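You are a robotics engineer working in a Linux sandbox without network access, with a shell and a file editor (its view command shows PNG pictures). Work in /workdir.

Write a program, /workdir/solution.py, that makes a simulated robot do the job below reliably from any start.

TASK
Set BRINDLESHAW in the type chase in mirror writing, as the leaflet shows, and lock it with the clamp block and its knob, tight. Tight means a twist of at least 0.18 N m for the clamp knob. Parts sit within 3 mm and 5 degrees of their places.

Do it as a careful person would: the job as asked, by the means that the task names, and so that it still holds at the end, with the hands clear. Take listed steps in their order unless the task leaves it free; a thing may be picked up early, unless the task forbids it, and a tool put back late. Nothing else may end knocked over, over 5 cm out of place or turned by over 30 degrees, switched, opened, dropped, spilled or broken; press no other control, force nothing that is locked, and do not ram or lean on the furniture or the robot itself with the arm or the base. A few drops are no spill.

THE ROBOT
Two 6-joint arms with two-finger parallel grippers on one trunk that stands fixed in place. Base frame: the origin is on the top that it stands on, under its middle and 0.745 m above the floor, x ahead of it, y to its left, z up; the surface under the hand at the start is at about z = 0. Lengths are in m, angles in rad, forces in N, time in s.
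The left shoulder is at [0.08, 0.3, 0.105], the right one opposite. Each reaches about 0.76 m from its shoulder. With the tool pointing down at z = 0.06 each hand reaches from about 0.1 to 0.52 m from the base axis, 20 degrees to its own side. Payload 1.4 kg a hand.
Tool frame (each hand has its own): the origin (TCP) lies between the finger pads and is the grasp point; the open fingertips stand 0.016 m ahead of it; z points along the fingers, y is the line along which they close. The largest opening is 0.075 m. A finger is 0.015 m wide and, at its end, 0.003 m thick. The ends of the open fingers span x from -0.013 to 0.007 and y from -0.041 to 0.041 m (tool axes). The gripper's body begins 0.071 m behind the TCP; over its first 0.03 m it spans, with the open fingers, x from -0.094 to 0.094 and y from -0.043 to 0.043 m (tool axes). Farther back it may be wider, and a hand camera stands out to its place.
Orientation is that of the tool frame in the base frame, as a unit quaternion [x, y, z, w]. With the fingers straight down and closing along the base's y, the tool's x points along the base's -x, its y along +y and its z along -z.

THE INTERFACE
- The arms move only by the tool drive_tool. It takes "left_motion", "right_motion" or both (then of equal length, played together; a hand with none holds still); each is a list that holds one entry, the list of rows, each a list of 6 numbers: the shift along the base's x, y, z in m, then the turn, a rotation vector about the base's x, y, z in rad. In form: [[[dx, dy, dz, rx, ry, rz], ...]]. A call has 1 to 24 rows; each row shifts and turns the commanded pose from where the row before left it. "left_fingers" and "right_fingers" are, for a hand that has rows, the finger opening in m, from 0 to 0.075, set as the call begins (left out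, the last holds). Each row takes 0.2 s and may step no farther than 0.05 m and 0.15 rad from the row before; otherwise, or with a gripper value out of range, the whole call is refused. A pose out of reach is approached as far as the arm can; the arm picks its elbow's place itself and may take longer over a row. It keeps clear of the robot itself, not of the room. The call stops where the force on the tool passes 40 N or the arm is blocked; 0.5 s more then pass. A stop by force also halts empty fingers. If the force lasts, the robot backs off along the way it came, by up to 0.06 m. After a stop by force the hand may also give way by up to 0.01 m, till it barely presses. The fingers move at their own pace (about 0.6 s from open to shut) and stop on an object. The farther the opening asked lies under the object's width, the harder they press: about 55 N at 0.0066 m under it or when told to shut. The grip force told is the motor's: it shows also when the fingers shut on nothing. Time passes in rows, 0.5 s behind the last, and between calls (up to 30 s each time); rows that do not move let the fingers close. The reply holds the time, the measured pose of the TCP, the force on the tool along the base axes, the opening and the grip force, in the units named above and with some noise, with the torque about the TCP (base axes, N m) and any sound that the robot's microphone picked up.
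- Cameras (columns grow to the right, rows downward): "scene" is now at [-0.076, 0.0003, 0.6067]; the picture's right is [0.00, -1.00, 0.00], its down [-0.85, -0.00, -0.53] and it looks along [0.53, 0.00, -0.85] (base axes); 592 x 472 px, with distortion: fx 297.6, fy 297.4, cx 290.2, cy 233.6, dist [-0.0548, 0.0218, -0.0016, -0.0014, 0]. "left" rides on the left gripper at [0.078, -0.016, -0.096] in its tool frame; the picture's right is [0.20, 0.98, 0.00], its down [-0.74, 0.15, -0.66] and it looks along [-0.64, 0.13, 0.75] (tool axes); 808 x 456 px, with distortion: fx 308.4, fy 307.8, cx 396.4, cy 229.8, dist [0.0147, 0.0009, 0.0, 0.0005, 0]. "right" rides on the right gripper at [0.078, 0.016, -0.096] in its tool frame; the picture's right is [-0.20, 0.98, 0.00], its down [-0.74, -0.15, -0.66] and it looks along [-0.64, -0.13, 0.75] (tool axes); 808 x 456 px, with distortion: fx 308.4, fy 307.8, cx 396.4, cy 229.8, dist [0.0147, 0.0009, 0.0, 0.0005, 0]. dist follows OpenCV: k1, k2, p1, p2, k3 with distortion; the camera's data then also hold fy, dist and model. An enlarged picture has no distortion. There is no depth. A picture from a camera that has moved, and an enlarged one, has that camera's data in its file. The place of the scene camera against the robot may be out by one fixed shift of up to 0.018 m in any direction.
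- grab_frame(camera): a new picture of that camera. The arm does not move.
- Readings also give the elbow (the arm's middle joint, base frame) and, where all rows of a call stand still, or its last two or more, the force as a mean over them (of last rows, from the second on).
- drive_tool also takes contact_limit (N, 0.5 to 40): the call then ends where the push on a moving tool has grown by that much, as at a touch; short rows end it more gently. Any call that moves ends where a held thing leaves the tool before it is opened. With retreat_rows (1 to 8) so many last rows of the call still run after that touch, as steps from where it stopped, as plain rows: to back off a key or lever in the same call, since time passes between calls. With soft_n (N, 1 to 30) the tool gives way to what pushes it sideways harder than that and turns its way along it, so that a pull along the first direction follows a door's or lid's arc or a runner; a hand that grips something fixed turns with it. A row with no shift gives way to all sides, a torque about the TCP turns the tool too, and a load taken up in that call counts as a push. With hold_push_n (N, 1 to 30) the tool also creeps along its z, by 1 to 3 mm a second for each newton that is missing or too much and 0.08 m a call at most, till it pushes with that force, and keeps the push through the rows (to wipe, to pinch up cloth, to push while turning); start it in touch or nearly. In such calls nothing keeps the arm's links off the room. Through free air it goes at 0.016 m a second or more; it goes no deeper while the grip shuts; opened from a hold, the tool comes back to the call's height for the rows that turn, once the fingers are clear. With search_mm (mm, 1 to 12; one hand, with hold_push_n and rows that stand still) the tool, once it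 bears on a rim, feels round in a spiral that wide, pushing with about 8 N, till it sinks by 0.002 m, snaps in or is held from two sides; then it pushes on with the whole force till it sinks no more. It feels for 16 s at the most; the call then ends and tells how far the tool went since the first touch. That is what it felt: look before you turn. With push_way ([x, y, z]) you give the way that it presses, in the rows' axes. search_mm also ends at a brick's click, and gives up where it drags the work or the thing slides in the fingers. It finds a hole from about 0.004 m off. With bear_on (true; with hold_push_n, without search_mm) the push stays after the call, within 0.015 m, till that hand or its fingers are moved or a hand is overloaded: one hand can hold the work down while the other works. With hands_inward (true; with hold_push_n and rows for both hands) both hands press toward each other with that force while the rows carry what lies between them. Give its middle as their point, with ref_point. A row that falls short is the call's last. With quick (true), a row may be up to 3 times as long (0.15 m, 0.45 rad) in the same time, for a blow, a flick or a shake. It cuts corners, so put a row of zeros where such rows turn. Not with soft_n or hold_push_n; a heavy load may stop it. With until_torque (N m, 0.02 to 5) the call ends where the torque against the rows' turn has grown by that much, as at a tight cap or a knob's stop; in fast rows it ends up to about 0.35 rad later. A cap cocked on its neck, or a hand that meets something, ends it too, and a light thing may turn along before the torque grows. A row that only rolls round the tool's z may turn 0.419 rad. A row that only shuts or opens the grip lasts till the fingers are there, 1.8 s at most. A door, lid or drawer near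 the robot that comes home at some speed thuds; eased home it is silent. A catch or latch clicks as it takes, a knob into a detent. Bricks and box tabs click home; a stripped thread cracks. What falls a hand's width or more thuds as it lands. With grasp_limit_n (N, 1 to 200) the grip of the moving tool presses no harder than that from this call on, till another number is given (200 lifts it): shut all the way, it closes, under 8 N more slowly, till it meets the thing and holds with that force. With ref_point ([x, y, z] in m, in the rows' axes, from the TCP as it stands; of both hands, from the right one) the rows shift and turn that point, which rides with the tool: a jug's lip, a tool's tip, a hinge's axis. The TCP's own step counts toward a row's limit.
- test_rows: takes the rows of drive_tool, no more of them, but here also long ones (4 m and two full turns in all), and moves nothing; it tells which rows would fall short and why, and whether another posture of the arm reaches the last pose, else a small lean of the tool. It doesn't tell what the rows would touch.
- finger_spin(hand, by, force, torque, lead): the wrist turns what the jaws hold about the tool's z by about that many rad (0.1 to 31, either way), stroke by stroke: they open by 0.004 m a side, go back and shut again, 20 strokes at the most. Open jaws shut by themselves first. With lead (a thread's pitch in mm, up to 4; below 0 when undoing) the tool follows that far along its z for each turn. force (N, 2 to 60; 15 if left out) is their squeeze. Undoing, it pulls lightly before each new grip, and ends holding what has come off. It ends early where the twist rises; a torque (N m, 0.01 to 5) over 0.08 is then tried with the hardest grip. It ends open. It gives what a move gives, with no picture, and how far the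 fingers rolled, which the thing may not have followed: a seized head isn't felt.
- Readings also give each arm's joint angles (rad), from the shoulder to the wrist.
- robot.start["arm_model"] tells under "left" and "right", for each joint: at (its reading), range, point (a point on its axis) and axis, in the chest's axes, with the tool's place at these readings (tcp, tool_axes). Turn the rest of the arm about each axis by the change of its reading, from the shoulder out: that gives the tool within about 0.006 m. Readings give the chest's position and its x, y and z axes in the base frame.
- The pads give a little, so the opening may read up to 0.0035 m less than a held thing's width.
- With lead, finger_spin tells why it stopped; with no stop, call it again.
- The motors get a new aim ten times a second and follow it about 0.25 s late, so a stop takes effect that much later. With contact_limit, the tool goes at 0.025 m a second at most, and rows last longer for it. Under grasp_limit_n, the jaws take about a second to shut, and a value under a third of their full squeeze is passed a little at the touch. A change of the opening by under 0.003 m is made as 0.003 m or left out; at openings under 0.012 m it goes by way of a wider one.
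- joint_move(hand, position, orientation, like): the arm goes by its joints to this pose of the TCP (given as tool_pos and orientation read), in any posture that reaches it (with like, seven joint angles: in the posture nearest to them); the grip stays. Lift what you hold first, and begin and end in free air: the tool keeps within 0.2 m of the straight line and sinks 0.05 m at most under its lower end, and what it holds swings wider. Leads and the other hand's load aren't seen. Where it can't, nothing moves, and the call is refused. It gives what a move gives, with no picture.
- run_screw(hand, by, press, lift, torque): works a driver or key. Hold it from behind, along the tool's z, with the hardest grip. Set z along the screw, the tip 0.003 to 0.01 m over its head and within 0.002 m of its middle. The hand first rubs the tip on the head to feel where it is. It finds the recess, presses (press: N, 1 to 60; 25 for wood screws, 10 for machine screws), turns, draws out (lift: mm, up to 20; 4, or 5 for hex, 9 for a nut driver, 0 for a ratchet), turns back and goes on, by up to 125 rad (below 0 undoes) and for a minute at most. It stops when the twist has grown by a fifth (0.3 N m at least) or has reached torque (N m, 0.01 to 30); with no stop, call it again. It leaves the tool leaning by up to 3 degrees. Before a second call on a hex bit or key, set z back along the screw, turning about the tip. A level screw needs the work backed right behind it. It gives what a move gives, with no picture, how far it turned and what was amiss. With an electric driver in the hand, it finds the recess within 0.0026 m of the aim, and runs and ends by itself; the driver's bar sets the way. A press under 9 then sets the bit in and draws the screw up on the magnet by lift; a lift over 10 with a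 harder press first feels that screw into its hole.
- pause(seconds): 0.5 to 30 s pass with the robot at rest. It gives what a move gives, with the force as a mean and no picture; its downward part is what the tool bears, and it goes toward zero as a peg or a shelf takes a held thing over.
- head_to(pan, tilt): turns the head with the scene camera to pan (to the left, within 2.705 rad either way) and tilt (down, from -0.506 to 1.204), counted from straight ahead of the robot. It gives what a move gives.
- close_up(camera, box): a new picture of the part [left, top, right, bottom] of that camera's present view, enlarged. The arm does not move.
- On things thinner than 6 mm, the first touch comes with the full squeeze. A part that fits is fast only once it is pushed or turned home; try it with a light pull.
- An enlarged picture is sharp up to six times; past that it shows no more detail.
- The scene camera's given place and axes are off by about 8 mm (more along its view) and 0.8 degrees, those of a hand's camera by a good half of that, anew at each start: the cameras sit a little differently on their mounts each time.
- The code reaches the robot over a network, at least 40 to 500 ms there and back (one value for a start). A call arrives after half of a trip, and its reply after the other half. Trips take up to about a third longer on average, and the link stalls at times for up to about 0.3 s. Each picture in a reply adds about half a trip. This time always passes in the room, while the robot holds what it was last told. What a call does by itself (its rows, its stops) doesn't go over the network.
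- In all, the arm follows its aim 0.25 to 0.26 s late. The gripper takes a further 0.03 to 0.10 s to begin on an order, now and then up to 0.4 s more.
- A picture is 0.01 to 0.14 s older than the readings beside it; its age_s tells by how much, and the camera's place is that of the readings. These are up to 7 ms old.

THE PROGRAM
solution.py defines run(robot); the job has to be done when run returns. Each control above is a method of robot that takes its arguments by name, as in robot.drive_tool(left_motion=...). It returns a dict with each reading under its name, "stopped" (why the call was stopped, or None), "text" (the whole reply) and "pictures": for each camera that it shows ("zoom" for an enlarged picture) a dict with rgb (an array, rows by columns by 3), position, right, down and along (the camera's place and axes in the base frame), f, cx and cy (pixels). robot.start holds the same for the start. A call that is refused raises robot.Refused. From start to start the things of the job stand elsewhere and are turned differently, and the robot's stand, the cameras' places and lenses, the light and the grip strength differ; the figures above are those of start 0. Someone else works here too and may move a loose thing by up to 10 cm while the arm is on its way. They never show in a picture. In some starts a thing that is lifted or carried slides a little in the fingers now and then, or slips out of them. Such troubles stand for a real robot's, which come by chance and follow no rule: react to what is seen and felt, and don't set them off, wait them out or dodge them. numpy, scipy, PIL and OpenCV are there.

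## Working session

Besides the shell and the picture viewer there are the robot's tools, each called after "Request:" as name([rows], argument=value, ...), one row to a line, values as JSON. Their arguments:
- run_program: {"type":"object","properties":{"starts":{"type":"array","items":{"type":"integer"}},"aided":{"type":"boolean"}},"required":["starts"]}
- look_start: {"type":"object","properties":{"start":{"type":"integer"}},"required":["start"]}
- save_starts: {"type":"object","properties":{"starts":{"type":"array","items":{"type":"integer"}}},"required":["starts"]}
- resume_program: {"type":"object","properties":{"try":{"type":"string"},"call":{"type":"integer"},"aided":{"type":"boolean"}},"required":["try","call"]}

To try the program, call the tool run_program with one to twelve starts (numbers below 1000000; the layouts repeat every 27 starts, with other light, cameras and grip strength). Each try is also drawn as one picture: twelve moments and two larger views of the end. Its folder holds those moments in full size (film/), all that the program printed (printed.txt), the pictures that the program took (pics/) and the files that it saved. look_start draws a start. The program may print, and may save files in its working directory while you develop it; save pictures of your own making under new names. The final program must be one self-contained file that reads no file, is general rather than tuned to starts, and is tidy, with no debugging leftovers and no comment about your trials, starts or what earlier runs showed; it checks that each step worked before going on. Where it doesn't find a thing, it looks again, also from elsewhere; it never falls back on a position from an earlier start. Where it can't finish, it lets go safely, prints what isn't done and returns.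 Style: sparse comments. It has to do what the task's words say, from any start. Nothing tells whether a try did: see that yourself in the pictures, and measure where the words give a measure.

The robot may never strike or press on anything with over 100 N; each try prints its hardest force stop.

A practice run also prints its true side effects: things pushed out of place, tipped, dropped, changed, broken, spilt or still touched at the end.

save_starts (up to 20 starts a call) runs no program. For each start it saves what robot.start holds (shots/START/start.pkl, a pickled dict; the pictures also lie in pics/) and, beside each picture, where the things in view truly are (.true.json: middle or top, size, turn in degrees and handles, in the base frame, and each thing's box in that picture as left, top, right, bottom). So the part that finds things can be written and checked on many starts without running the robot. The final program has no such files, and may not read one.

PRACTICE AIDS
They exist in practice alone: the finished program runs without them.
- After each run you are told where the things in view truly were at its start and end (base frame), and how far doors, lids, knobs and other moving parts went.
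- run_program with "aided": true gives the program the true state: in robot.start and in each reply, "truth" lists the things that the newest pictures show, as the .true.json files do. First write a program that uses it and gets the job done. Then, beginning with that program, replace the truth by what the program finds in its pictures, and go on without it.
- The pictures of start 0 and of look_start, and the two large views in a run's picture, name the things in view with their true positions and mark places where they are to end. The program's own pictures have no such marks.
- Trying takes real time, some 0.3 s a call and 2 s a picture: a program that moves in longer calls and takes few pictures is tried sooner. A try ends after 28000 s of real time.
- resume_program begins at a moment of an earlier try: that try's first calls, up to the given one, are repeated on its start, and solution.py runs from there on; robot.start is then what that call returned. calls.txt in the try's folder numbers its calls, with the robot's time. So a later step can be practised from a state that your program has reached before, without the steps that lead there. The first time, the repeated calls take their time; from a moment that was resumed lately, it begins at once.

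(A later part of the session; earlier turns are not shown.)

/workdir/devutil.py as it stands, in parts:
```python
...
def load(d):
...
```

```bash
cd /workdir && cat src/job.py
```

```text
WORD = "BRINDLESHAW"
PARTS = (*WORD, "block", "knob")
TIGHT = 0.4
KNOB_RUN = 2 * math.pi * (STUD_TOP - FLOOR - BLOCK[2]) / PITCH
SETBACKS = Trouble, ValueError, LookupError, cv2.error
# Heading from the shoulder, roll of the hand and distance from the shoulder.
LOOKOUTS = ((0.9, 0, 0.2), (0.1, 0, 0.2), (-0.7, 0, 0.2), (0.9, -1.5, 0.32), (0.9, 1.5, 0.2), (1.7, 1.5, 0.32),
            (0.9, 0, 0.32), (-0.7, 1.5, 0.2), (-1.4, 0, 0.2), (1.7, 0, 0.2))


def place_of(name):
    """Where a part belongs, in the frame of the chase. The word starts at the end that is away from the stud."""
    if name == "block":
        return pose((STUD_X - HOLE_X, 0, FLOOR))
    if name == "knob":
        return pose((STUD_X, 0, FLOOR + BLOCK[2]))
    k = WORD.index(name)
    play = (1.0 + 0.15 * k) * MM
    return pose((CHANNEL_END - play - sum(WIDTH[c] for c in WORD[:k]) - WIDTH[name] / 2, 0, FLOOR))


def unturned(g):
    return pose(r=(0, 0, -yaw_of(g))) @ g


def turning(at, g, first, last):
    """Tool poses that turn a knob about its axis from one heading to another."""
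    return [pose(at, (0, 0, yaw)) @ g for yaw in np.linspace(first, last, int(abs(first - last) / 0.11) + 2)]


class Job(Planner):
    def __init__(self, robot):
        super().__init__(robot)
        self.tried, self.misjudged, self.turned = Counter(), Counter(), 0.0

    def go(self, arm, q, fingers=None):
        arm.reset_aim()
        steps = self.route(arm, q, max(fingers or arm.opening, 0.04))
        arm.move(steps[:-1] + [q + arm.lead(q - arm.q)] * 2, fingers=fingers)

    def travel(self, arm, t, fingers=None):
        self.park(arm.other)
        self.go(arm, arm.joints(t), fingers)

    def park(self, arm):
        q = self.rest(arm)
        if np.abs(q - arm.q).max() > 0.1:
            self.go(arm, q)

    def tour(self, arm, lookouts):
        """Takes an arm to each of the lookouts that it can get to."""
        for heading, roll, radius in lookouts:
            t = perch(arm.name, heading, radius) @ pose(r=(0, 0, roll * SIDE[arm.name]))
            if self.can_reach(arm, t, 0.025):
                try:
                    self.travel(arm, t, None if arm.holds else 0.075)
                except Trouble:
                    continue
                yield arm

    def viewpoints(self):
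        """Moves the head and the arms from one place to look from to the next."""
        for arm in sorted(self.arms, key=lambda arm: -np.abs(arm.q - self.rest(arm)).max()):
            if not arm.holds:
                arm.grip(0.075)
                yield arm
        for pans, lookouts in (((0, 0.8, -0.8), ()), ((-0.8, 0, 0.8, 1.7, -1.7), LOOKOUTS[:3]),
                               ((-0.8, 0, 0.8), LOOKOUTS[3:])):
            for pan in pans:
                self.head.turn(pan)
                yield self.head
            for arm in self.arms:
                for _ in self.tour(arm, lookouts):
                    yield arm
                    self.head.turn(SIDE[arm.name] * 0.8)
                    yield self.head
                self.park(arm)

    def search(self, *names):
        cameras = self.viewpoints()
        while self.missing(names):
            camera = next(cameras, None)
            if not camera:
                raise NotFound("not found: " + ", ".join(sorted(self.missing(names))))
            self.scan(camera, self.missing(EVERYTHING))

    def survey(self):
        for arm in self.arms:
            arm.calibrate()
        for pan in (0, 0.8, -0.8, -1.7, -2.6, 1.7, 2.6):
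            if abs(pan) < 1 or self.card_seen < 60:
                self.head.turn(pan)
                self.scan(self.head, self.missing(EVERYTHING) | {"card"})
        for arm in self.arms:
            for _ in self.tour(arm, LOOKOUTS[:3]):
                if not arm.calibrated:
                    arm.calibrate()
                self.scan(arm, EVERYTHING - {"card"})
            self.park(arm)
        for pan in (-0.8, 0, 0.8):
            self.head.turn(pan)
            self.scan(self.head, self.missing(EVERYTHING) | {"card", "chase"})
            self.map_clutter(self.look(self.head))
        self.search("chase", *PARTS)

    def map_clutter(self, view):
        g = Ground(view, 0.008, 0.015)
        warm = g.tint((1, 0, -1))
        for i, j in np.argwhere(g.seen & (warm > g.usual(warm) + 0.09)):
            xy = g.low + g.step * np.array([j, i])
            away = {name: apart(pose((*xy, 0)), t) for name, t in self.world.things().items()}
            if min(away.values(), default=1) < 0.12 and away.get("block", 1) > 0.05:
                self.clutter.append(xy)

    def spot_again(self, arm, name):
        """Looks at a thing from close by, and forgets where it was if it is not in view."""
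        w = self.world
        at = apply(w[name], (0, 0, 0.015))
        if name == "chase":
            seen = self.follow(name, [self.look(arm, apply(arm.tool, (0, 0, 0.03)), 0.05), self.look(arm)], 0.005)
        elif fallen(name) or askew(w[name]) or name in self.dropped - WIDTH.keys():
            seen = self.find_fallen(arm, part_of(name), apply(w[name], size_of(name) * (0, 0, 0.5)))
            if seen and seen != name:
                raise Trouble(f"{part_of(name)} lies another way up")
        elif name in WIDTH:
            view = self.look(arm, at, 0.045)
            seen = name in self.read_letters(view, at, 0.04, set(WIDTH))
            if not seen and name in w and all(apart(w[name], t) > 0.012 for other, t in w.things().items()
                                              if other not in (name, "chase")):
                seen = self.follow(name, [view])
        else:
            seen = self.follow(name, [self.look(arm, at, 0.045)])
        if not seen and name not in self.scan(arm, {name}):
            w.forget(name)
            raise Trouble(f"{name} is not where it was")

    def goal(self, name):
        return self.world["chase"] @ place_of(part_of(name))

    def ways_to_set(self, name):
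        """(cost, arm, grip) for all that can put a part in its place, or right a fallen one, the cheapest first."""
        if fallen(name):
            return [(cost, arm, righting_grasp(name, turn))
                    for turn, cost in ((math.pi, 0), (0, 0.3)) for arm in self.arms]
        if name != "knob":
            return self.ways_to_hold(name, self.goal(name), True)
        arcs = [(arm, lean, self.arc(arm, self.goal(name)[:3, 3], knob_grasp(0, lean)))
                for arm in self.arms for lean in KNOB_LEANS]
        return cheapest((arc[0] + abs(lean) + 0.1 * (k % 3 > 0), arm, knob_grasp(k * math.pi / 6, lean))
                        for arm, lean, arc in arcs if arc for k in range(12))

    def ranked(self, name, ways):
        t = self.world[name]
        return cheapest((cost + self.crowding(arm, name, t, g) + 0.3 * self.tried[name, arm, g.tobytes()], arm, g)
                        for cost, arm, g in ways)

    def effort_to_take(self, arm, name, t, g):
        return self.effort(arm, t, g, self.surroundings(arm), max(width_in(name, g) + 0.011, 0.04))

    def choose(self, name):
        """The arm and the grip with which to take a part up: one that can set it, or else one to pass it on."""
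        here = self.world[name]
        ways = self.ranked(name, [(cost + effort, arm, g) for cost, arm, g in self.ways_to_set(name)
                                  if (effort := self.effort_to_take(arm, name, here, g)) is not None])
        if ways and ways[0][0] < 2.5:
            note("direct", name, ways[0][1].name, round(ways[0][0], 2), rotvec(ways[0][2]))
            return ways[0][1:]
        firsts = self.ranked(name, self.ways_to_hold(name, here, False))
        for cost, arm, g in firsts[:6]:
            relay = self.relay_for(arm, *put_down(name, g))
            if relay and not (ways and ways[0][0] < cost + relay[0] + 1):
                note("relay", name, arm.name, round(cost, 2), rotvec(g), round(relay[0], 2), relay[1][:2, 3] * 1e3)
                return arm, g
        if ways or firsts:
            return (ways or firsts)[0][1:]
        self.world.forget(name)
        raise Trouble(f"no arm can take {name}")

    def relay_for(self, arm, name, g):
        onward = self.ways_to_set(name)[:4]
        return self.relay(name, arm, g, onward, self.goal(name)[:2, 3]) if onward else None

    def reach(self, arm, name, g):
        """Brings the open fingers around a part, looking at it on the way."""
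        w = self.world
        planned = w[name]

        def wanted():
            return w[name] @ pose(r=(0, 0, yaw_of(planned) - yaw_of(w[name]))) @ g if name == "knob" else w[name] @ g
        self.travel(arm, carried(planned) @ g, fingers=min(width_in(name, g) + 0.024, 0.075))
        self.spot_again(arm, name)
        if (apart(planned, w[name]) > 0.03 or np.linalg.norm(rotvec(inv(arm.tool) @ wanted())) > 0.5
                or self.effort_to_take(arm, name, wanted() @ inv(g), g) is None):
            raise Trouble(f"{name} lies elsewhere")
        above = lift(size_of(name)[2] + 0.005 - finger_reach(g, 0)[0])
        for _ in range(3):
            arm.settle(above @ wanted(), tries=2)
            if not self.follow(name, [self.look(arm, apply(w[name], (0, 0, 0.015)), 0.03)]):
                raise Trouble(f"{name} is not under the hand")
            if apart(wanted(), arm.tool) < 0.9 * MM:
                break
        arm.line(wanted())
        note("at grasp", difference(wanted(), arm.tool, np.zeros(3)) * U, arm.sag * 1e3)
        if arm.tool[2, 3] - wanted()[2, 3] > 6 * MM:
            raise Trouble(f"the fingers do not get down around {name}")

    def pick(self, name):
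        w = self.world
        arm, g = self.choose(name)
        way = name, arm, g.tobytes()
        self.tried[way] += 1
        try:
            self.reach(arm, name, g)
        except Stopped:
            self.tried[way] += 5
            raise
        # The pads may square up a part that they meet askew.
        width, slack = width_in(name, g), 0.02 * abs(g[2, 1])
        arm.grip(max(width - slack - 0.008, 0), 5)
        note("gripped", arm.opening, arm.squeeze)
        self.check_grip(arm, name, width, slack)
        t = w[name]
        w.forget(name)
        arm.holds, arm.in_hand = name, inv(arm.tool) @ t
        if 0.1 < abs(g[2, 1]) < 0.4:
            arm.in_hand = rolled(math.atan(g[2, 1] / g[2, 2])) @ arm.in_hand
        arm.in_hand[1, 3] -= apply(arm.in_hand, size_of(name) * (0, 0, 0.5))[1]
        arm.line(carried(t) @ inv(t) @ arm.tool, 0.012)
        self.check_held(arm)
        self.dropped.discard(name)

    @staticmethod
    def check_grip(arm, name, width, slack=0.0):
        if not -4 * MM - slack < arm.opening - width < MM or arm.squeeze < 4:
            raise Trouble(f"{name} is not alone between the fingers")

    def look_at_held(self, arm):
        return self.look(arm, apply(arm.tool @ arm.in_hand, (0, 0, 0.012)), 0.03 + 0.02 * (arm.holds == "block"))

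    def check_held(self, arm, view=None):
        if arm.squeeze < 10 or not self.sight_held(arm, view or self.look_at_held(arm)):
            raise Trouble(f"{arm.holds} is not seen in the hand")

    def release(self, arm, level):
        """Lets go of a part that stands on a level, and lifts the hand off it."""
        arm.relax()
        name, t = arm.holds, arm.tool @ arm.in_hand
        arm.grip(min(arm.opening + 0.01, 0.075))
        arm.holds = None
        self.remember(name, t)
        self.world.put(name, pose((*t[:2, 3], level), (0, 0, yaw_of(t))), standing(0.0025, 0.04))
        self.world.tie(name, arm)
        arm.line(lift(0.004) @ carried(t) @ inv(t) @ arm.tool, 0.01)

    def set_down(self, arm):
        """Puts the held part on a free place, from where it can be taken another way."""
        name, g = put_down(arm.holds, inv(arm.in_hand))
        tipped = g @ arm.in_hand
        for _ in range(4):
            relay = ("chase" in self.world and self.relay_for(arm, name, g)
                     or self.relay(name, arm, g, [(0, arm, g)], arm.tool[:2, 3]))
            if not relay:
                raise Trouble(f"no place to put {name} down")
            t = relay[1]
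            # The place counts as taken unless all goes well there.
            self.clutter.append(t[:2, 3])
            self.travel(arm, carried(t) @ g)
            view = self.look(arm, t[:3, 3], 0.06)
            self.hide_held(view)
            if max(self.wood_around(view, t, radius) for radius in (0.012, 0.025, 0.035)) < 0.15:
                break
        self.sight_held(arm, self.look_at_held(arm))
        down = t @ tipped @ inv(arm.in_hand)
        arm.line(lift(0.01) @ down, 0.01)
        arm.line(lift(-0.002) @ down, 0.004)
        self.clutter.pop()
        arm.holds, arm.in_hand = name, arm.in_hand @ inv(tipped)
        self.release(arm, 0)
        self.spot_again(arm, name)

    def held_in_chase(self, arm, down=False):
        """Looks at the chase and at the held part, and tells where the part is in the chase's frame."""
        views = [self.look(arm, apply(arm.tool, (0, 0, 0.02)), 0.045), self.look(arm)]
        if down:
            self.sight_held(arm, views[0], (1,))
        else:
            self.check_held(arm, views[0])
        if not self.follow("chase", views):
            raise Trouble("the chase is not under the hand")
        note("IN CHASE", (self.felt_in_chase(arm) - place_of(arm.holds)[:3, 3]) * 1e3, arm.force)
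        return self.felt_in_chase(arm)

    def tool_for(self, arm, t):
        return self.world["chase"] @ t @ inv(arm.in_hand)

    def felt_in_chase(self, arm):
        return (inv(self.world["chase"]) @ arm.tool @ arm.in_hand)[:3, 3]

    def hover(self, arm, t, tolerance):
        """Holds the part still at t in the chase's frame, within the tolerances along x and y."""
        for k in range(8):
            arm.settle(self.tool_for(arm, t), min(tolerance), 3)
            if (np.abs(self.held_in_chase(arm) - t[:3, 3])[:2] < np.add(tolerance, 0.1 * MM * k)).all():
                return
        raise Trouble(f"{arm.holds} does not come to rest over its place")

    def approach(self, arm, t):
        self.travel(arm, self.tool_for(arm, carried(t)))
        self.spot_again(arm, "chase")
        self.check_held(arm)
        if not self.can_set(arm) or apart(self.tool_for(arm, t), arm.tool) > 0.03:
            raise Trouble(f"{arm.holds} cannot be set from here")

    def set_letter(self, arm):
        name = arm.holds
        free = min([place_of(name)[0, 3] - 2 * MM]
                   + [t[0, 3] - (WIDTH[c] + WIDTH[name]) / 2 for c, t in self.row.items()])
        self.approach(arm, pose((free, 0, FLOOR)))
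        for gap in (4 * MM, 6 * MM, 9 * MM, 12 * MM):
            back = pose((free - gap, 0, FLOOR))
            self.hover(arm, lift(0.015) @ back, (2 * MM, 0.9 * MM))
            arm.line(self.tool_for(arm, lift(MM) @ back))
            if self.felt_in_chase(arm)[2] < FLOOR + 0.0055:
                break
            arm.line(lift(0.012) @ arm.tool)
        else:
            raise Trouble(f"{name} does not go into the chase")
        # A held letter is judged a little off, by an amount that goes with the arm and the way round of the grip.
        manner = arm, arm.in_hand[0, 0] > 0
        self.slide(arm, pose((-self.misjudged[manner], 0, 0)) @ place_of(name))
        felt = self.felt_in_chase(arm)[0] + self.misjudged[manner]
        self.leave_in_chase(arm)
        seen = (inv(self.world["chase"]) @ self.world[name])[0, 3]
        self.misjudged[manner] += 0.6 * np.clip(seen - felt, -3 * MM, 3 * MM)
        note("misjudged", round(self.misjudged[manner] * 1e3, 1))

    def slide(self, arm, place):
        """Moves the held letter along the chase's floor to a place, pushing the row ahead of it if need be."""
        early, late, most = np.array((-0.7, 0.7, 9) if arm.holds == WORD[-1] else (-2.5, 1.2, 6)) * MM
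        ahead, way, looked = MM, 1, False
        for _ in takewhile(lambda _: ahead < most, range(16)):
            short = place[0, 3] - self.felt_in_chase(arm)[0]
            note("slide", round(short * 1e3, 1), round(ahead * 1e3, 1), self.felt_in_chase(arm)[1:] * 1e3 - (0, 12.4), arm.force)
            if not early < short < late:
                if short * way < 0:
                    ahead, way = ahead / 2 - way * MM / 2, -way
                arm.line(self.tool_for(arm, pose((ahead, 0, MM)) @ place), 0.003)
                ahead, looked = ahead + way * 0.8 * MM, False
            elif looked:
                break
            else:
                arm.relax()
                self.held_in_chase(arm, down=True)
                looked = True

    def leave_in_chase(self, arm):
        """Lets go of a part, and measures from above where it has come to sit."""
        w, name = self.world, arm.holds
        self.release(arm, FLOOR)
        above = arm.tool
        for shift in ((0, 0, 0.04), (-0.04, 0, 0.04), (0.02, 0, 0.01)):
            t = pose(w["chase"][:3, :3] @ shift) @ above
            arm.line(t if self.can_reach(arm, t, 0.012) else arm.tool, 0.02, fingers=0.075)
            views = [self.look(arm, apply(w[name], (0, 0, 0.02)), 0.045), self.look(arm)]
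            if self.follow("chase", views) and self.follow(name, views[:1]):
                return
        w.forget(name)
        raise Trouble(f"{name} is not seen in the chase")

    def tries_at(self, arm, place):
        """Shifts with which to try a place. Depth is what the camera judges least well, so they go along its view."""
        toward = (inv(self.world["chase"]) @ arm.eye - place)[:3, 3] * (1, 1, 0)
        return [pose(off * MM * toward / np.linalg.norm(toward)) for off in (0, 1.6, -1.6, 3.2, -3.2)]

    def set_block(self, arm):
        self.approach(arm, place_of("block"))
        for shift in self.tries_at(arm, place_of("block")):
            place = shift @ place_of("block")
            self.hover(arm, lift(STUD_TOP - FLOOR + 0.0045) @ place, (0.6 * MM, 0.5 * MM))
            arm.line(self.tool_for(arm, lift(STUD_TOP - FLOOR - 0.008) @ place), 0.003)
            if self.felt_in_chase(arm)[2] < STUD_TOP - 0.003:
                break
            arm.line(lift(0.008) @ arm.tool)
        else:
            raise Trouble("the block does not go over the stud")
        arm.line(self.tool_for(arm, lift(-MM) @ place), 0.004)
        note("block down", self.felt_in_chase(arm) * 1e3)
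        if self.felt_in_chase(arm)[2] > FLOOR + 0.006:
            raise Trouble("the block does not go down into the chase")
        self.leave_in_chase(arm)

    def knob_arc(self, arm, g):
        return self.arc(arm, self.goal("knob")[:3, 3], unturned(g))

    def set_knob(self, arm):
        """Starts the knob on the stud, and lets go only once a light pull shows that the thread has caught."""
        _, first, last = self.knob_arc(arm, inv(arm.in_hand))

        def on_stud():
            return pose((STUD_X, 0, STUD_TOP), (0, 0, first - yaw_of(inv(arm.in_hand)) - yaw_of(self.world["chase"])))

        def resists_pull():
            arm.relax()
            before = arm.tool[2, 3]
            for _ in range(2):
                arm.line(lift(0.005) @ arm.tool)
                note("pull", round((arm.tool[2, 3] - before) * 1e3, 1), arm.force, state())
            return arm.tool[2, 3] - before < 2.2 * MM
        self.approach(arm, on_stud())
        for shift in self.tries_at(arm, on_stud()):
            self.hover(arm, lift(0.004) @ shift @ on_stud(), (0.5 * MM, 0.5 * MM))
            arm.dip(self.felt_in_chase(arm)[2] - STUD_TOP + 0.004)
            note("knob down", (self.felt_in_chase(arm) - (STUD_X, 0, STUD_TOP)) * 1e3, state())
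            if np.linalg.norm(self.felt_in_chase(arm)[:2] - (shift @ on_stud())[:2, 3]) < 3 * MM:
                at = (lift(-0.002) @ arm.tool @ arm.in_hand)[:3, 3]
                arm.drive(arm.along(turning(at, unturned(inv(arm.in_hand)), first, last)), until_torque=0.35)
                if resists_pull():
                    break
            arm.line(lift(0.008) @ arm.tool)
            self.held_in_chase(arm)
        else:
            raise Trouble("the knob does not go onto the stud")
        self.turned = first - last
        self.release(arm, STUD_TOP - PITCH)
        self.world.loosen("knob", [0, 0, 1.5 * MM, 0, 0, 0])

    def tighten(self):
        """Runs the knob down the stud stroke by stroke with a light grip, and then turns it tight with a hard one."""
        w, ways = self.world, self.ways_to_set("knob")
        if not ways:
            raise Trouble("no arm can turn the knob")
        arm, g = ways[0][1], unturned(ways[0][2])
        _, first, last = self.knob_arc(arm, g)
        self.reach(arm, "knob", pose(r=(0, 0, first - yaw_of(w["knob"]))) @ g)

        def sweep(a, b):
            return arm.along(turning(w["knob"][:3, 3], g, a, b))

        def open_and_turn_back(look):
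            turn = (first - last) / 2 - math.remainder(yaw_of(arm.tool) - (first + last) / 2, 2 * math.pi)
            self.turned += turn
            w["knob"][2, 3] -= PITCH * turn / (2 * math.pi)
            arm.grip(2 * KNOB_R + 0.014, 2)
            arm.move(sweep(first - turn, first))
            if look:
                w.loosen("knob", [MM, MM, MM / 2, 0, 0, 0.1])
                if not self.follow("knob", [self.look(arm, apply(w["knob"], (0, 0, 0.015)), 0.04)]):
                    raise Trouble("the knob is not on the stud")
            wanted = pose(w["knob"][:3, 3], (0, 0, first)) @ g
            note("knob", w["knob"][:3, 3] * 1e3, "miss", difference(wanted, arm.tool, np.zeros(3)) * U)
            if np.linalg.norm((wanted - arm.tool)[:3, 3]) > 2.5 * MM:
                arm.line(wanted)

        def turns_tight():
            arm.grip(0, 6, grasp_limit_n=200)
            twists = [0.0, 0.0]
            for yaw in np.arange(first, max(last, first - 1), -0.035):
                arm.move(sweep(yaw, yaw - 0.035)[-1:] * 2)
                twists.append(arm.twist)
                note("final", round(yaw - first, 3), arm.force, arm.twist, arm.opening, (arm.aim - arm.q) * 1e3, state())
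                if np.mean(twists[-3:]) > TIGHT:
                    return True
            return False

        for stroke in takewhile(lambda _: self.turned < 2 * KNOB_RUN, range(100)):
            arm.grip(0, 6, grasp_limit_n=12)
            note("knob grip", arm.opening, arm.squeeze)
            self.check_grip(arm, "knob", 2 * KNOB_R)
            stopped = arm.drive(sweep(first, last), until_torque=0.35)
            # A knob that has come down on the block either stops the hand or slips between the fingers.
            if stopped and "torque" not in stopped and "left the tool" not in stopped:
                raise Stopped(stopped)
            note("stroke", stroke, bool(stopped), round(self.turned, 1), arm.force, arm.twist, state())
            firm = stopped or self.turned > KNOB_RUN - 2 * math.pi
            open_and_turn_back(firm or stroke % 4 == 0)
            if firm:
                if turns_tight():
                    arm.relax()
                    arm.grip(2 * KNOB_R + 0.014)
                    arm.drive(arm.straight(lift(0.04) @ arm.tool, 0.01))
                    return
                open_and_turn_back(False)
        raise Trouble("the knob does not get tight")

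    def can_set(self, arm):
        name, g = arm.holds, inv(arm.in_hand)
        if fallen(name) or abs(g[2, 1]) > 0.1:
            return False
        if name == "knob":
            return g[2, 2] < -0.9 and self.knob_arc(arm, g) is not None
        low, _, front = finger_reach(g, SHOULDER)
        note("grip low, front", round(low * 1e3, 1), round((size_of(name)[0] / 2 - front) * 1e3, 1))
        return (abs(g[1, 1]) > 0.9 and 8.5 * MM < low < 17 * MM and front < size_of(name)[0] / 2 + 1.2 * MM
                and self.effort(arm, self.goal(name), g, self.surroundings(arm), 0.03) is not None)

    def in_place(self, name, slack):
        """Whether a part sits at its place; the last letter has to leave room for the block."""
        miss = difference(self.goal(name), self.world[name], np.zeros(3))
        if np.linalg.norm(miss[:3]) < 0.015:
            note("SET", name, miss * U)
        if name == "knob":
            return np.linalg.norm(miss[:2]) < 7.5 * MM and miss[2] > -4 * MM and np.linalg.norm(miss[3:5]) < 0.15
        along = (0.9 if name == WORD[-1] else 3.3) * MM + slack
        return (np.abs(miss[[0, 1, 2, 5]]) < (along, 2.5 * MM, 4 * MM, 0.08)).all()

    def recover(self):
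        """Opens the hands that hold nothing, and lifts both clear of the work."""
        for arm in self.arms:
            if arm.holds and arm.squeeze < 10:
                self.dropped.add(part_of(arm.holds))
                self.remember(arm.holds, arm.tool @ arm.in_hand)
                arm.holds = None
            if not arm.holds:
                arm.grip(min(max(arm.opening + 0.01, 0.035), 0.075), grasp_limit_n=200)
            clear = 0.1 if "block" in self.row else 0.085
            if arm.tool[2, 3] < clear - 0.007:
                arm.drive(arm.straight(lift(clear - arm.tool[2, 3]) @ arm.tool, 0.01))

    def bring(self, name):
        """Takes one step after the other till a part is in its place. Tells what kept it from that, if anything."""
        w, patience, fails, trouble = self.world, 24, 0, "it does not stay in its place"
        for step in takewhile(lambda _: patience > 0, range(60)):
            try:
                self.search("chase", name)
                arm = next((arm for arm in self.arms if arm.holds), None)
                if arm and fails < 2 and self.can_set(arm):
                    {"block": self.set_block, "knob": self.set_knob}.get(name, self.set_letter)(arm)
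                elif arm:
                    self.set_down(arm)
                elif name not in w or not self.in_place(name, 0.1 * MM * min(step, 6)):
                    fails = 0
                    self.pick(self.known_as(name))
                else:
                    if name == "knob":
                        self.tighten()
                    self.row[name] = pose(((inv(w["chase"]) @ w[name])[0, 3], 0, place_of(name)[2, 3]))
                    w.forget(name)
                    return None
            except SETBACKS as error:
                note("TROUBLE", repr(error), *[__import__("traceback").format_exc()] * (not isinstance(error, Trouble)))
                trouble, fails, patience = str(error), fails + 1, patience - (7 if isinstance(error, NotFound) else 1)
                self.recover()
        return trouble

    def withdraw(self):
        """Puts down what is still held and takes the hands clear."""
        for arm in self.arms:
            with suppress(*SETBACKS):
                if arm.holds:
                    self.set_down(arm)
            if arm.holds:
                arm.drive(arm.straight(lift(-(arm.tool @ arm.in_hand)[2, 3]) @ arm.tool), contact_limit=10)
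                arm.holds = None
            self.recover()
        for arm in self.arms:
            with suppress(Trouble):
                self.park(arm)


def run(robot):
    job = Job(robot)
    try:
        job.survey()
    except SETBACKS:
        job.recover()
    for k, name in enumerate(PARTS):
        trouble = job.bring(name)
        if trouble:
            print(f"Not done: {', '.join(PARTS[k:])} ({trouble}).")
            break
    else:
        print(f"{WORD} is set and the knob is tight.")
    job.withdraw()
    devend(job)
```

```bash
cd /workdir && cat src/solids.py && cat src/devlog.py && cat build.sh && cat an125.py | head -80
```

```text
# Solids are boxes (frame, low corner, high corner).
CARD_WIDTH, CARD_SLANT, CARD_FOOT, CARD_HEIGHT = 0.42, 0.297, 0.0965, 0.265
CARD_FACE = pose((0, -CARD_FOOT, 0), (-math.acos(CARD_HEIGHT / CARD_SLANT), 0, 0))
MAST = [(np.eye(4), (-0.05, -0.05, 0), (0.05, 0.05, 0.045)),
        (pose(r=(0, -0.33, 0)), (-0.025, -0.022, 0), (0.04, 0.022, 0.5))]
MAST_CORE = np.vstack([np.linspace((0.045, y, 0.02), (-0.139, y, 0.431), 20) for y in (-0.006, 0.006)])
FEET = [(pose((0.06, y, 0)), (-0.041, -0.103, 0), (0.041, 0.103, 0.062)) for y in (0.3, -0.3)]
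LINKS = ((0, (-0.045, -0.04, -0.105), (0.055, 0.04, 0.04)),
         (1, (-0.036, -0.04, 0), (0.036, 0.04, 0.17)),
         (1, (-0.04, -0.052, 0.17), (0.04, 0.052, 0.30)),
         (2, (-0.09, -0.045, -0.03), (0.0, 0.045, 0.10)),
         (2, (-0.092, -0.038, 0.10), (-0.028, 0.038, 0.275)),
         (3, (-0.035, -0.04, 0), (0.065, 0.04, 0.10)),
         (3, (-0.092, -0.028, 0.045), (-0.035, 0.028, 0.10)),
         (6, (-0.078, -0.034, -0.15), (-0.01, 0.034, -0.08)),
         (6, (-0.094, -0.045, -0.101), (0.01, 0.045, -0.06)),
         (6, (0.01, -0.034, -0.114), (0.097, 0.034, -0.078)))
FOREARM, HAND = 3, 7


def card_solids(t):
    return [(t @ CARD_FACE, (-CARD_WIDTH / 2, 0, 0), (CARD_WIDTH / 2, 0.05, CARD_SLANT)),
            (t, (-CARD_WIDTH / 2, 0, 0), (CARD_WIDTH / 2, CARD_FOOT, 0.19))]


def arm_solids(hand, q, opening):
    frames = chain(hand, q)
    side = opening / 2
    return [(frames[k], low, high) for k, low, high in LINKS] + [
        (frames[6], (-0.062, -side - 0.034, -0.08), (0.007, side + 0.034, -0.035)),
        (frames[6], (-0.04, -side - 0.016, -0.035), (0.007, side + 0.016, -0.008)),
        (frames[6], (-0.018, -side - 0.007, -0.008), (0.007, side + 0.007, 0.016))]


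def grown(solids, by):
    return [(frame, np.subtract(low, by), np.add(high, by)) for frame, low, high in solids]


def solids_of(name, t):
    if name == "card":
        return card_solids(t)
    if name == "chase":
        walls = [(t @ pose(r=(0, 0, a)), low, (CHASE_END, WALL_OUT, WALL_TOP)) for a in (0, math.pi)
                 for low in ((-CHASE_END, WALL_IN, 0), (CHANNEL_END, -WALL_OUT, 0))]
        return [(t, (-CHASE_END, -CHASE_SIDE, 0), (CHASE_END, CHASE_SIDE, FLOOR)), *walls,
                (t, (STUD_X - STUD_R, -STUD_R, 0), (STUD_X + STUD_R, STUD_R, STUD_TOP))]
    x, y, z = size_of(name)
    if name in WIDTH:
        return [(t, (-x / 2, -y / 2, 0), (x / 2, y / 2, SHOULDER)),
                (t, (1.5 * MM - x / 2, 2.2 * MM - y / 2, SHOULDER), (x / 2 - 1.5 * MM, y / 2 - 2.2 * MM, z))]
    return [(t, (-x / 2, -y / 2, 0), (x / 2, y / 2, z))]


@lru_cache(None)
def skin(low, high):
    sides = [np.linspace(a, b, int((b - a) / 0.035) + 2) for a, b in zip(low, high)]
    p = np.stack(np.meshgrid(*sides), -1).reshape(-1, 3)
    return p[((p == low) | (p == high)).any(1)]


def points_of(solids):
    return np.vstack([apply(frame, skin(tuple(low), tuple(high))) for frame, low, high in solids])


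def distance(points, solids):
    """The least distance from the points to the solids; below zero inside one."""
    least = 1.0
    for frame, low, high in solids:
        p = (points - frame[:3, 3]) @ frame[:3, :3]
        out = np.maximum(low - p, p - high)
        least = min(least, (np.linalg.norm(np.maximum(out, 0), axis=1) + np.minimum(out.max(1), 0)).min())
    return least


def room_to_body(hand, q, opening):
    """How much nearer to its own body the robot would let an arm come, going by the readings q of its joints."""
    own, side = arm_solids(hand, q, opening), opening / 2 + 0.028
    own[-3] = own[-3][0], (-0.092, -side, -0.079), (0.007, side, -0.047)
    cores = [(own[0][0], (-0.03, -0.016, -0.105), (0.049, 0.016, 0.02)),
             (own[1][0], (-0.023, -0.003, 0), (0.023, 0.003, 0.17)),
             (np.eye(4), (-0.028, -0.032, 0), (0.028, 0.032, 0.044)), *grown(FEET, -0.011)]
    return min(distance(points_of(own[HAND:]), cores), distance(MAST_CORE, own[FOREARM:])) - 0.01


import pickle as _pickle, time as _time
np.set_printoptions(precision=4, suppress=True, linewidth=170)


class _Logged:
    """Development only: records every call and reply."""
    def __init__(self, robot):
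        self._r = robot
        self.start = robot.start
        self.Refused = robot.Refused
        self._f = open("log.pkl", "wb")
        self.n = 0
        self.truth = {}
        self._put("start", {}, robot.start)

    def _put(self, name, args, r):
        for t in r.get("truth") or []:
            self.truth[t["name"]] = t
        lite = {k: v for k, v in r.items() if k != "pictures"}
        lite["pictures"] = {c: {k: v for k, v in p.items() if k != "rgb"} for c, p in (r.get("pictures") or {}).items()}
        _pickle.dump((self.n, name, args, lite), self._f)
        self._f.flush()

    def note(self, tag, **kw):
        _pickle.dump((self.n, "note", dict(tag=tag, **kw), {}), self._f)
        self._f.flush()

    def __getattr__(self, name):
        fn = getattr(self._r, name)
        def call(**kw):
            r = fn(**kw)
            self.n += 1
            self._put(name, kw, r)
            return r
        return call


_run = run


def run(robot):
    t0 = _time.time()
    lg = _Logged(robot)
    globals()["LOG"] = lg
    try:
        _run(lg)
    except Exception as e:
        import traceback
        traceback.print_exc(file=_notes)
        _notes.flush()
        print("CRASH", repr(e)[:200])
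    finally:
        print("real seconds", round(_time.time() - t0), "cpu", round(_time.process_time()), "calls", lg.n, "troubles at", _troubles)


U = np.array([1e3, 1e3, 1e3, 57.3, 57.3, 57.3])
_notes = open("notes.txt", "w")


_troubles = []


def note(*a):
    if a[0] == "TROUBLE":
        _troubles.append(LOG.n)
    print(LOG.n, *[np.array2string(np.asarray(v), precision=1, floatmode="fixed") if isinstance(v, (np.ndarray, list)) else v for v in a], file=_notes, flush=True)


def show(tag, views, model, t):
    import sys
    if sys._getframe(2).f_code.co_name == "best_lie":
        return
    for k, v in enumerate(views):
        im = np.ascontiguousarray(v.rgb[:, :, ::-1].astype(np.uint8))
        if v.hidden is not None:
            cv2.drawContours(im, cv2.findContours((v.hidden > 0.5).astype(np.uint8), cv2.RETR_LIST, cv2.CHAIN_APPROX_SIMPLE)[0], -1, (255, 0, 255), 1)
        e = model(apply(inv(t), v.eye[:3, 3]))
        for u in v.project(apply(t, e[:, :3])):
            if abs(u).max() < 3000:
                cv2.circle(im, tuple(np.round(u * 8).astype(int).tolist()), 10, (0, 255, 0), -1, cv2.LINE_AA, 3)
        cv2.imwrite(f"fit_{LOG.n:04d}_{tag}_{k}.jpg", im)


def _short(n):
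    n = n.split()
    return n[1].upper() if n[0] == "letter" else n[0] if n[-1] == "tray" else {"leaflet": "card"}.get(n[-1], n[-1])


def true_pose(name):
    for n, t in LOG.truth.items():
        if _short(n) == name:
            return pose((*t["centre"][:2], t["foot_top_z"][0]), (0, 0, math.radians(t["yaw"])))


def check(camera, name, w):
    t = true_pose(part_of(name))
    if fallen(name):
        tr = [v for n, v in LOG.truth.items() if _short(n) == part_of(name)]
        note("   truth", name, apply(w[name], size_of(name) * (0, 0, 0.5)) * 1e3, rotvec(w[name]) * 57.3, tr and (tr[0]["centre"], tr[0].get("tilt"), tr[0]["yaw"], tr[0]["foot_top_z"]).__repr__())
    elif t is not None:
        d = difference(t, w[name], np.zeros(3)) * U
        note("   truth", name, d[[0, 1, 2, 5]], "WRONG" if np.abs(d[:2]).max() > 45 or (abs(d[5]) > 10 and name != "knob") else "")


def state():
    return str([(t["yaw"], t["centre"]) for n, t in LOG.truth.items() if "knob" in n or "chase" in n])


def devend(job):
    if "chase" in job.world:
        job.head.turn(math.atan2(job.world["chase"][1, 3], job.world["chase"][0, 3]))
        job.look(job.head)


_read = Arm.read


def _reading(self, reply):
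    _read(self, reply)
    self.force = np.array(reply[self.name + "_force"])


Arm.read = _reading
#!/bin/sh
cd /workdir/src && cat kin.py view.py track.py models.py solids.py find.py world.py sight.py "$@" devlog.py > ../solution.py && cd .. && python3 -c "import ast;ast.parse(open('solution.py').read())"
from replay import *
from scipy.optimize import least_squares
np.set_printoptions(suppress=True,linewidth=200,precision=2)
g=loadsol('sol_dev048.py'); R=pickle.load(open('basefits.pkl','rb'))
X=[];Y=[];H=[];seen=set()
for (d,h),(x,sd,n) in R.items():
    k=(int(d.split('start')[1])%27,h)
    if k in seen or n<25: continue
    seen.add(k); s=g['SIDE'][h]
    X.append(np.degrees(x[:6])); Y.append(x[6:]*1e3*(1,s,1)); H.append(h)
X=np.array(X);Y=np.array(Y); print(len(X))
print('mean',X.mean(0),'sd',X.std(0)); print('shift mean',Y.mean(0),'sd',Y.std(0))
print(np.corrcoef(X.T))
A=np.column_stack([X,np.ones(len(X))]); c=np.linalg.lstsq(A,Y,rcond=None)[0]
print(c.T,'res',(Y-A@c).std(0))
def J(q):
    f=lambda q:g['forward']('left',q)[:3,3]
    return np.array([(f(q+np.radians(1)*e/2)-f(q-np.radians(1)*e/2))*1e3 for e in np.eye(6)]).T
q0=np.array([0,0.443,1.325,1.386,1.564,0]); print(-J(q0),'res mean',(Y+X@J(q0).T).mean(0),'sd',(Y+X@J(q0).T).std(0))
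def full(q): return np.array([(g['forward']('left',q+np.radians(x))-g['forward']('left',q))[:3,3]*1e3 for x in X])
def res(p): 
    r=Y+full(p); return (r-r.mean(0)).ravel()
r=least_squares(res,q0); print(r.x,g['forward']('left',r.x),'mean',(Y+full(r.x)).mean(0),'sd',(Y+full(r.x)).std(0))
for h in g['SIDE']:
    m=np.array(H)==h; print(h,X[m].mean(0),Y[m].mean(0),(Y+full(q0))[m].mean(0))
```

```bash
cd /workdir && cat replay.py && cat an120.py && ls shots | head -50 | tr '\n' ' ' && python3 - <<'E'
import json,glob
for s in sorted(glob.glob('shots/*'))[:27:3]:
    f=glob.glob(s+'/pics/*scene*.true.json')+glob.glob(s+'/*scene*.true.json')
    if not f: continue
    d=json.load(open(f[0]))
    d=d if isinstance(d,list) else d.get('things',d)
    print(s,[(t['name'].replace('letter ',''),round(t['yaw'])) for t in d if 'letter' in t['name'] or 'tray' in t['name']])
E
```

```text
"""Replays a logged run through a solution file. usage: from replay import *; g=loadsol(path); replay(g,dir)"""
import os,sys,pickle,glob,numpy as np
from PIL import Image
class Diverged(BaseException): pass
class Fake:
    class Refused(Exception): pass
    def __init__(s,d,upto=10**9):
        s.d=d; s.calls=[]; s.upto=upto
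        import devutil
        s.calls=[c for c in devutil.load(d) if c[1]!='note']
        s.k=0; s.truth={}; s.n=0; s.start=s.full(s.calls[0])
    def full(s,c):
        n,name,a,r=c; r=dict(r)
        for t in r.get('truth') or []: s.truth[t['name']]=t
        pics={}
        for cam,p in r['pictures'].items():
            pics[cam]=dict(p,rgb=p['rgb'])
        r['pictures']=pics
        return r
    def __getattr__(s,name):
        def call(**kw):
            s.k+=1
            if s.k>=len(s.calls) or s.k>s.upto: raise Diverged('end')
            c=s.calls[s.k]
            if c[1]!=name: raise Diverged(f'{s.k}: {name} vs {c[1]}')
            s.n=c[0]
            return s.full(c)
        return call
def loadsol(path,notes='/dev/null'):
    src=open(path).read().replace('open("notes.txt", "w")',f'open("{notes}", "w")')
    g={'__name__':'sol'}; exec(compile(src,path,'exec'),g)
    g['show']=lambda *a:None
    return g
def replay(g,d,upto=10**9):
    r=Fake(d,upto); g['LOG']=r
    try: g['_run'](r)
    except Diverged as e: print(d,'diverged',e,file=sys.stderr)
    return r
import sys
from replay import *
from scipy.optimize import least_squares
d=sys.argv[1]; upto=int(sys.argv[2])
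g=loadsol(sys.argv[3] if len(sys.argv)>3 else 'sol_dev048.py')
obs=[]; ti=g['Sight'].take_in; inv=g['inv']
def take_in(self,view,name,fit):
    cam=view.camera; w=self.world
    if cam in self.arms and not g['fallen'](name):
        s=w.surprise(cam,name,fit) if name in w else -1
        sd=np.sqrt(np.diag(w.seen_from(cam,w[name],name)[1]))*g['U'] if name in w else 0
        dd=g['difference'](w[name],fit.pose,np.zeros(3))*g['U'] if name in w else 0
        tp=g['true_pose'](name)
        obs.append((cam.name,cam.q.copy(),cam.lens@inv(view.eye)@fit.pose,fit.info,tp,name))
        ti(self,view,name,fit)
        if cam.name=='left': print(g['LOG'].n,name,'s=%.0f'%s,'d',np.round(dd,1),'sd',np.round(sd,1),'off',np.degrees(w['left','offset']).round(1))
    else: ti(self,view,name,fit)
g['Sight'].take_in=take_in
replay(g,d,upto)
for h in ('left','right'):
    O=[o for o in obs if o[0]==h and o[4] is not None and o[5]!='knob']
    def res(x):
        return np.concatenate([g['difference'](o[4],g['forward'](h,o[1]+x)@o[2],np.zeros(3))/[.001,.001,.002,.03,.03,.015] for o in O])
    r=least_squares(res,np.zeros(6),loss='soft_l1')
    print(h,len(O),np.degrees(r.x).round(1),'rms',np.sqrt(np.mean(r.fun**2)).round(2))
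    if h=='left':
        for o in O:
            print(o[5],np.degrees(o[1]).round(0),'true',(o[4][:3,3]*1e3).round(0),'zero-offset err',((g['forward'](h,o[1])@o[2]-o[4])[:3,3]*1e3).round(1),np.degrees(g['rotvec']((g['forward'](h,o[1])@o[2])[:3,:3]@o[4][:3,:3].T)).round(1),'res',(g['difference'](o[4],g['forward'](h,o[1]+r.x)@o[2],np.zeros(3))*g['U']).round(1))
0 1 11 12 13 14 15 16 17 18 19 2 20 21 22 23 24 25 26 3 4 5 6 7 8 9 shots/0 [('b type', -101), ('r type', -91), ('i type', -91), ('n type', -101), ('d type', -101), ('l type', -101), ('e type', -91), ('s type', -101), ('h type', -91), ('a type', -91), ('w type', -91), ('t type', -91), ('left type tray', -91)]
shots/12 [('b type', -90), ('r type', -121), ('i type', -121), ('n type', -90), ('d type', -90), ('l type', -90), ('e type', -121), ('s type', -90), ('h type', -121), ('a type', -121), ('w type', -121), ('c type', -90)]
shots/15 [('b type', -56), ('r type', -95), ('n type', -56), ('d type', -56), ('l type', -56), ('s type', -56), ('h type', -95), ('w type', -95), ('c type', -56), ('right type tray', -56), ('t type', -95), ('left type tray', -95)]
shots/18 [('b type', 79), ('r type', 94), ('i type', 94), ('n type', 79), ('d type', 79), ('l type', 79), ('e type', 94), ('s type', 79), ('h type', 94), ('a type', 94), ('w type', 94), ('c type', 79), ('right type tray', 79), ('left type tray', 94)]
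shots/20 [('b type', -85), ('r type', -105), ('i type', -105), ('n type', -85), ('d type', -85), ('l type', -85), ('e type', -105), ('s type', -85), ('h type', -105), ('a type', -105), ('w type', -105), ('t type', -105), ('right type tray', -85)]
shots/23 [('r type', -67), ('i type', -67), ('n type', -90), ('d type', -90), ('l type', -90), ('e type', -67), ('s type', -90), ('h type', -67), ('a type', -67), ('w type', -67), ('t type', -67), ('left type tray', -67), ('right type tray', -90)]
shots/26 [('b type', -62), ('r type', -97), ('i type', -97), ('n type', -62), ('l type', -62), ('e type', -97), ('h type', -97), ('a type', -97), ('w type', -97), ('t type', -97), ('right type tray', -62), ('left type tray', -97)]
shots/5 [('b type', -67), ('r type', -92), ('i type', -92), ('n type', -67), ('d type', -67), ('l type', -67), ('e type', -92), ('s type', -67), ('h type', -92), ('a type', -92), ('w type', -92), ('c type', -67), ('left type tray', -92)]
shots/8 [('b type', -113), ('r type', -107), ('i type', -107), ('n type', -113), ('d type', -113), ('l type', -113), ('e type', -107), ('s type', -113), ('h type', -107), ('a type', -107), ('w type', -107), ('t type', -107), ('right type tray', -113)]
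```

```bash
cd /workdir && grep -nE "verify|NEW|truth" runs/048_start288/notes.txt | head -70 | cut -c1-140; grep -n "def read_type" -A45 src/find.py
```

```text
4:6 verify scene chase 0.82 0.84 1120 [-5.5 -3.8  2.2 -0.4 -0.5  1.0]
5:6 NEW chase
6:6    truth chase [  2.1 -22.7   0.0   1.0] 
7:7 verify scene knob 0.85 0.85 151 [-0.8 -1.7 -7.5 -0.1 -0.1 -0.8]
8:7 NEW knob
9:7    truth knob [-14.6   7.9  -0.1 135.2] 
10:8 verify scene C 0.93 0.92 119 [-1.2  1.0  3.0  0.4 -0.1 -3.0]
11:8 verify scene N 0.92 0.91 125 [-0.1  0.0  1.0  0.2  0.0 -3.4]
12:8 verify scene S 0.9 0.91 118 [0.2 0.4 0.8 0.2 0.1 3.8]
13:8 verify scene B 0.92 0.93 125 [ 0.2 -0.1  0.5  0.2 -0.0  3.8]
14:8 verify scene D 0.92 0.93 121 [ 0.2  0.9  1.5  0.3 -0.0 -3.5]
15:8 verify scene L 0.93 0.94 104 [-0.6  0.0  1.3  0.3 -0.1 -3.1]
16:8 NEW C
17:8    truth C [19.0 -5.5  0.0  0.4] 
18:8 NEW N
19:8    truth N [18.4 -7.9  0.0  0.0] 
20:8 NEW S
21:8    truth S [17.3 -8.6  0.0  0.0] 
22:8 NEW B
23:8    truth B [20.1 -8.8 -0.0  0.1] 
24:8 NEW D
25:8    truth D [18.4 -9.0  0.0  0.0] 
26:8 NEW L
27:8    truth L [19.3 -8.9 -0.0  0.3] 
28:9 verify scene L 0.81 0.8 93 [ 3.6 -0.2 -1.1 -0.2 -0.1 -3.7]
29:9 verify scene T 0.88 0.87 107 [-3.7 -0.6 -3.2  0.0  0.0 -3.1]
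30:9 verify scene A 0.9 0.89 114 [-4.2 -1.5 -3.5  0.1 -0.0  4.0]
31:9 verify scene H 0.85 0.83 113 [ 2.7 -0.0 -2.2 -0.0 -0.1 -3.3]
32:9 verify scene I 0.9 0.88 83 [ 2.1  0.4 -2.4  0.0 -0.1 -3.4]
33:9 verify scene L 0.62 0.52 80 [ 2.5  0.5 -0.2  0.1  0.1 -2.9]
34:9 NEW T
35:9 NEW A
36:9    truth A [  3.5 -16.5  -0.1  -0.0] 
37:9 NEW H
38:9    truth H [  3.4 -14.6  -0.0 180.0] WRONG
39:9 NEW I
40:9    truth I [  3.5 -16.1  -0.0 179.8] WRONG
41:19 verify scene card 0.76 0.65 137 [-0.3 -0.5  2.6 -0.7  0.3  0.4]
42:19 NEW card
43:21 verify scene R 0.83 0.79 103 [-0.2  0.0  0.0  0.1  0.0 -3.4]
44:21 verify scene W 0.8 0.71 101 [-0.5 -0.4  0.3 -0.1 -0.0 -3.4]
45:21 verify scene E 0.9 0.88 113 [-1.8 -0.8 -0.9  0.0  0.0 -3.3]
46:21 verify scene I 0.69 0.64 92 [ 2.1  0.2  0.0 -0.2 -0.1 -3.6]
47:21 NEW R
48:21    truth R [  3.9 -15.9  -0.0  -0.0] 
49:21 NEW W
50:21    truth W [  3.4 -16.1   0.0   0.0] 
51:21 NEW E
52:21    truth E [  0.5 -16.4  -0.0   0.1] 
60:32 verify left chase 0.78 0.72 1011 [-33.6  15.2 -18.6  -2.3  -2.6  -0.4]
61:32    truth chase [-2.2 -4.2  0.2  0.7] 
62:33 verify left block 0.22 0.24 296 [-9.7 -6.1 -0.2  0.1 -0.2 -2.1]
63:34 verify left B 0.91 0.89 125 [-2.0 -1.9 -5.2 -0.0  0.3 -3.7]
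64:34 verify left D 0.89 0.87 112 [-2.8  0.1 -5.1  0.2  0.3 -3.1]
65:34 verify left N 0.89 0.87 125 [-2.9 -2.0 -5.4 -0.1  0.3  4.1]
66:34 verify left S 0.87 0.84 110 [-4.6 -0.6 -5.2  0.0  0.3 -3.0]
67:34    truth B [ 5.4 -1.4  0.0 -0.3] 
68:34    truth D [ 4.2 -0.9 -0.0 -0.1] 
69:34    truth N [ 4.4 -1.2  0.0 -0.1] 
70:34    truth S [ 2.9 -1.0 -0.1 -0.0] 
74:39 verify right W 0.84 0.82 138 [ 0.3  0.1  1.3  0.9 -1.1 -2.4]
75:39 verify right T 0.8 0.8 110 [-0.3  0.9 -0.7  2.0 -0.6 -1.9]
76:39 verify right L 0.64 0.57 104 [-0.6  1.4  4.1 -2.0 -0.4 -1.4]
77:39 verify right A 0.82 0.81 115 [-2.9  1.8 -3.7  1.7 -0.7 -2.0]
78:39 verify right I 0.81 0.82 96 [ 2.0 -2.2 -3.0 -2.0  0.3 -1.9]
79:39 verify right H 0.82 0.83 123 [ 0.2 -1.2 -0.1 -1.6  1.2 -1.9]
80:39 verify right E 0.85 0.82 113 [-2.6  2.1 -1.9  2.2 -0.5 -2.5]
81:39    truth W [ 0.5  5.2 -0.0 -0.5] 
82:39    truth T [-3.2  6.9 -0.1 -0.5] 
83:39    truth A [-3.5  5.1 -0.2 -0.8] 
113:def read_type(view, z, middle, half):
114-    """The letters that stand face up on the level z around a point, the surest first.
115-
116-    Each comes with its score and with one or two readings (letter, pose).
117-    """
118-    g = Ground(view, z + FACE, MM, middle, half + 0.02, 1.5)
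119-    red, blue = np.sqrt(g.rgb[..., 0] + 10), np.sqrt(g.rgb[..., 2] + 10)
120-    disc = cv2.getStructuringElement(cv2.MORPH_ELLIPSE, (7, 7))
121-    red_ground, blue_ground = (cv2.morphologyEx(image, cv2.MORPH_OPEN, disc) for image in (red, blue))
122-    ink = np.maximum(blue - blue_ground, 0.7 * (red - red_ground) * (red_ground < 11.5)) * g.seen
123-    dense = cv2.GaussianBlur(ink, (0, 0), 4.5)
124-    dense[:20], dense[-20:], dense[:, :20], dense[:, -20:] = 0, 0, 0, 0
125-    tops = np.argwhere((dense == cv2.dilate(dense, np.ones((13, 13)))) & (dense > 0.9))
126-    names, inks, masks = type_patterns()
127-    found = []
128-    for i, j in sorted(tops, key=lambda p: -dense[tuple(p)])[:16]:
129-        score = 1.0
130-        for image in (ink, red - 11):
131-            cuts = sliding_window_view(image[i - 20:i + 21, j - 20:j + 21], (29, 29)).reshape(169, -1)
132-            energy = np.maximum(cuts ** 2 @ masks - (cuts @ masks) ** 2 / masks.sum(0), 0)
133-            match = np.maximum(cuts @ inks, 1e-3)
134-            score = score * match / np.sqrt(energy + 100) * (match / match.max()) ** 0.3
135-        best, readings = score.max(0), {}
136-        for n in takewhile(lambda n: best[n] > max(0.7 * best.max(), 0.36) and len(readings) < 2, np.argsort(-best)):
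137-            v, u = np.add(divmod(score[:, n].argmax(), 13), (i - 6, j - 6))
138-            if g.seen[v - 14:v + 15, u - 14:u + 15].ravel()[masks[:, n] > 0].mean() < 0.9:
139-                break
140-            readings.setdefault(names[n][0], pose((*(g.low + MM * np.array([u, v])), z), (0, 0, names[n][1])))
141-        if readings and best.max() > 0.42:
142-            found.append((best.max(), list(readings.items())))
143-    return sorted(found, key=lambda f: -f[0])
```

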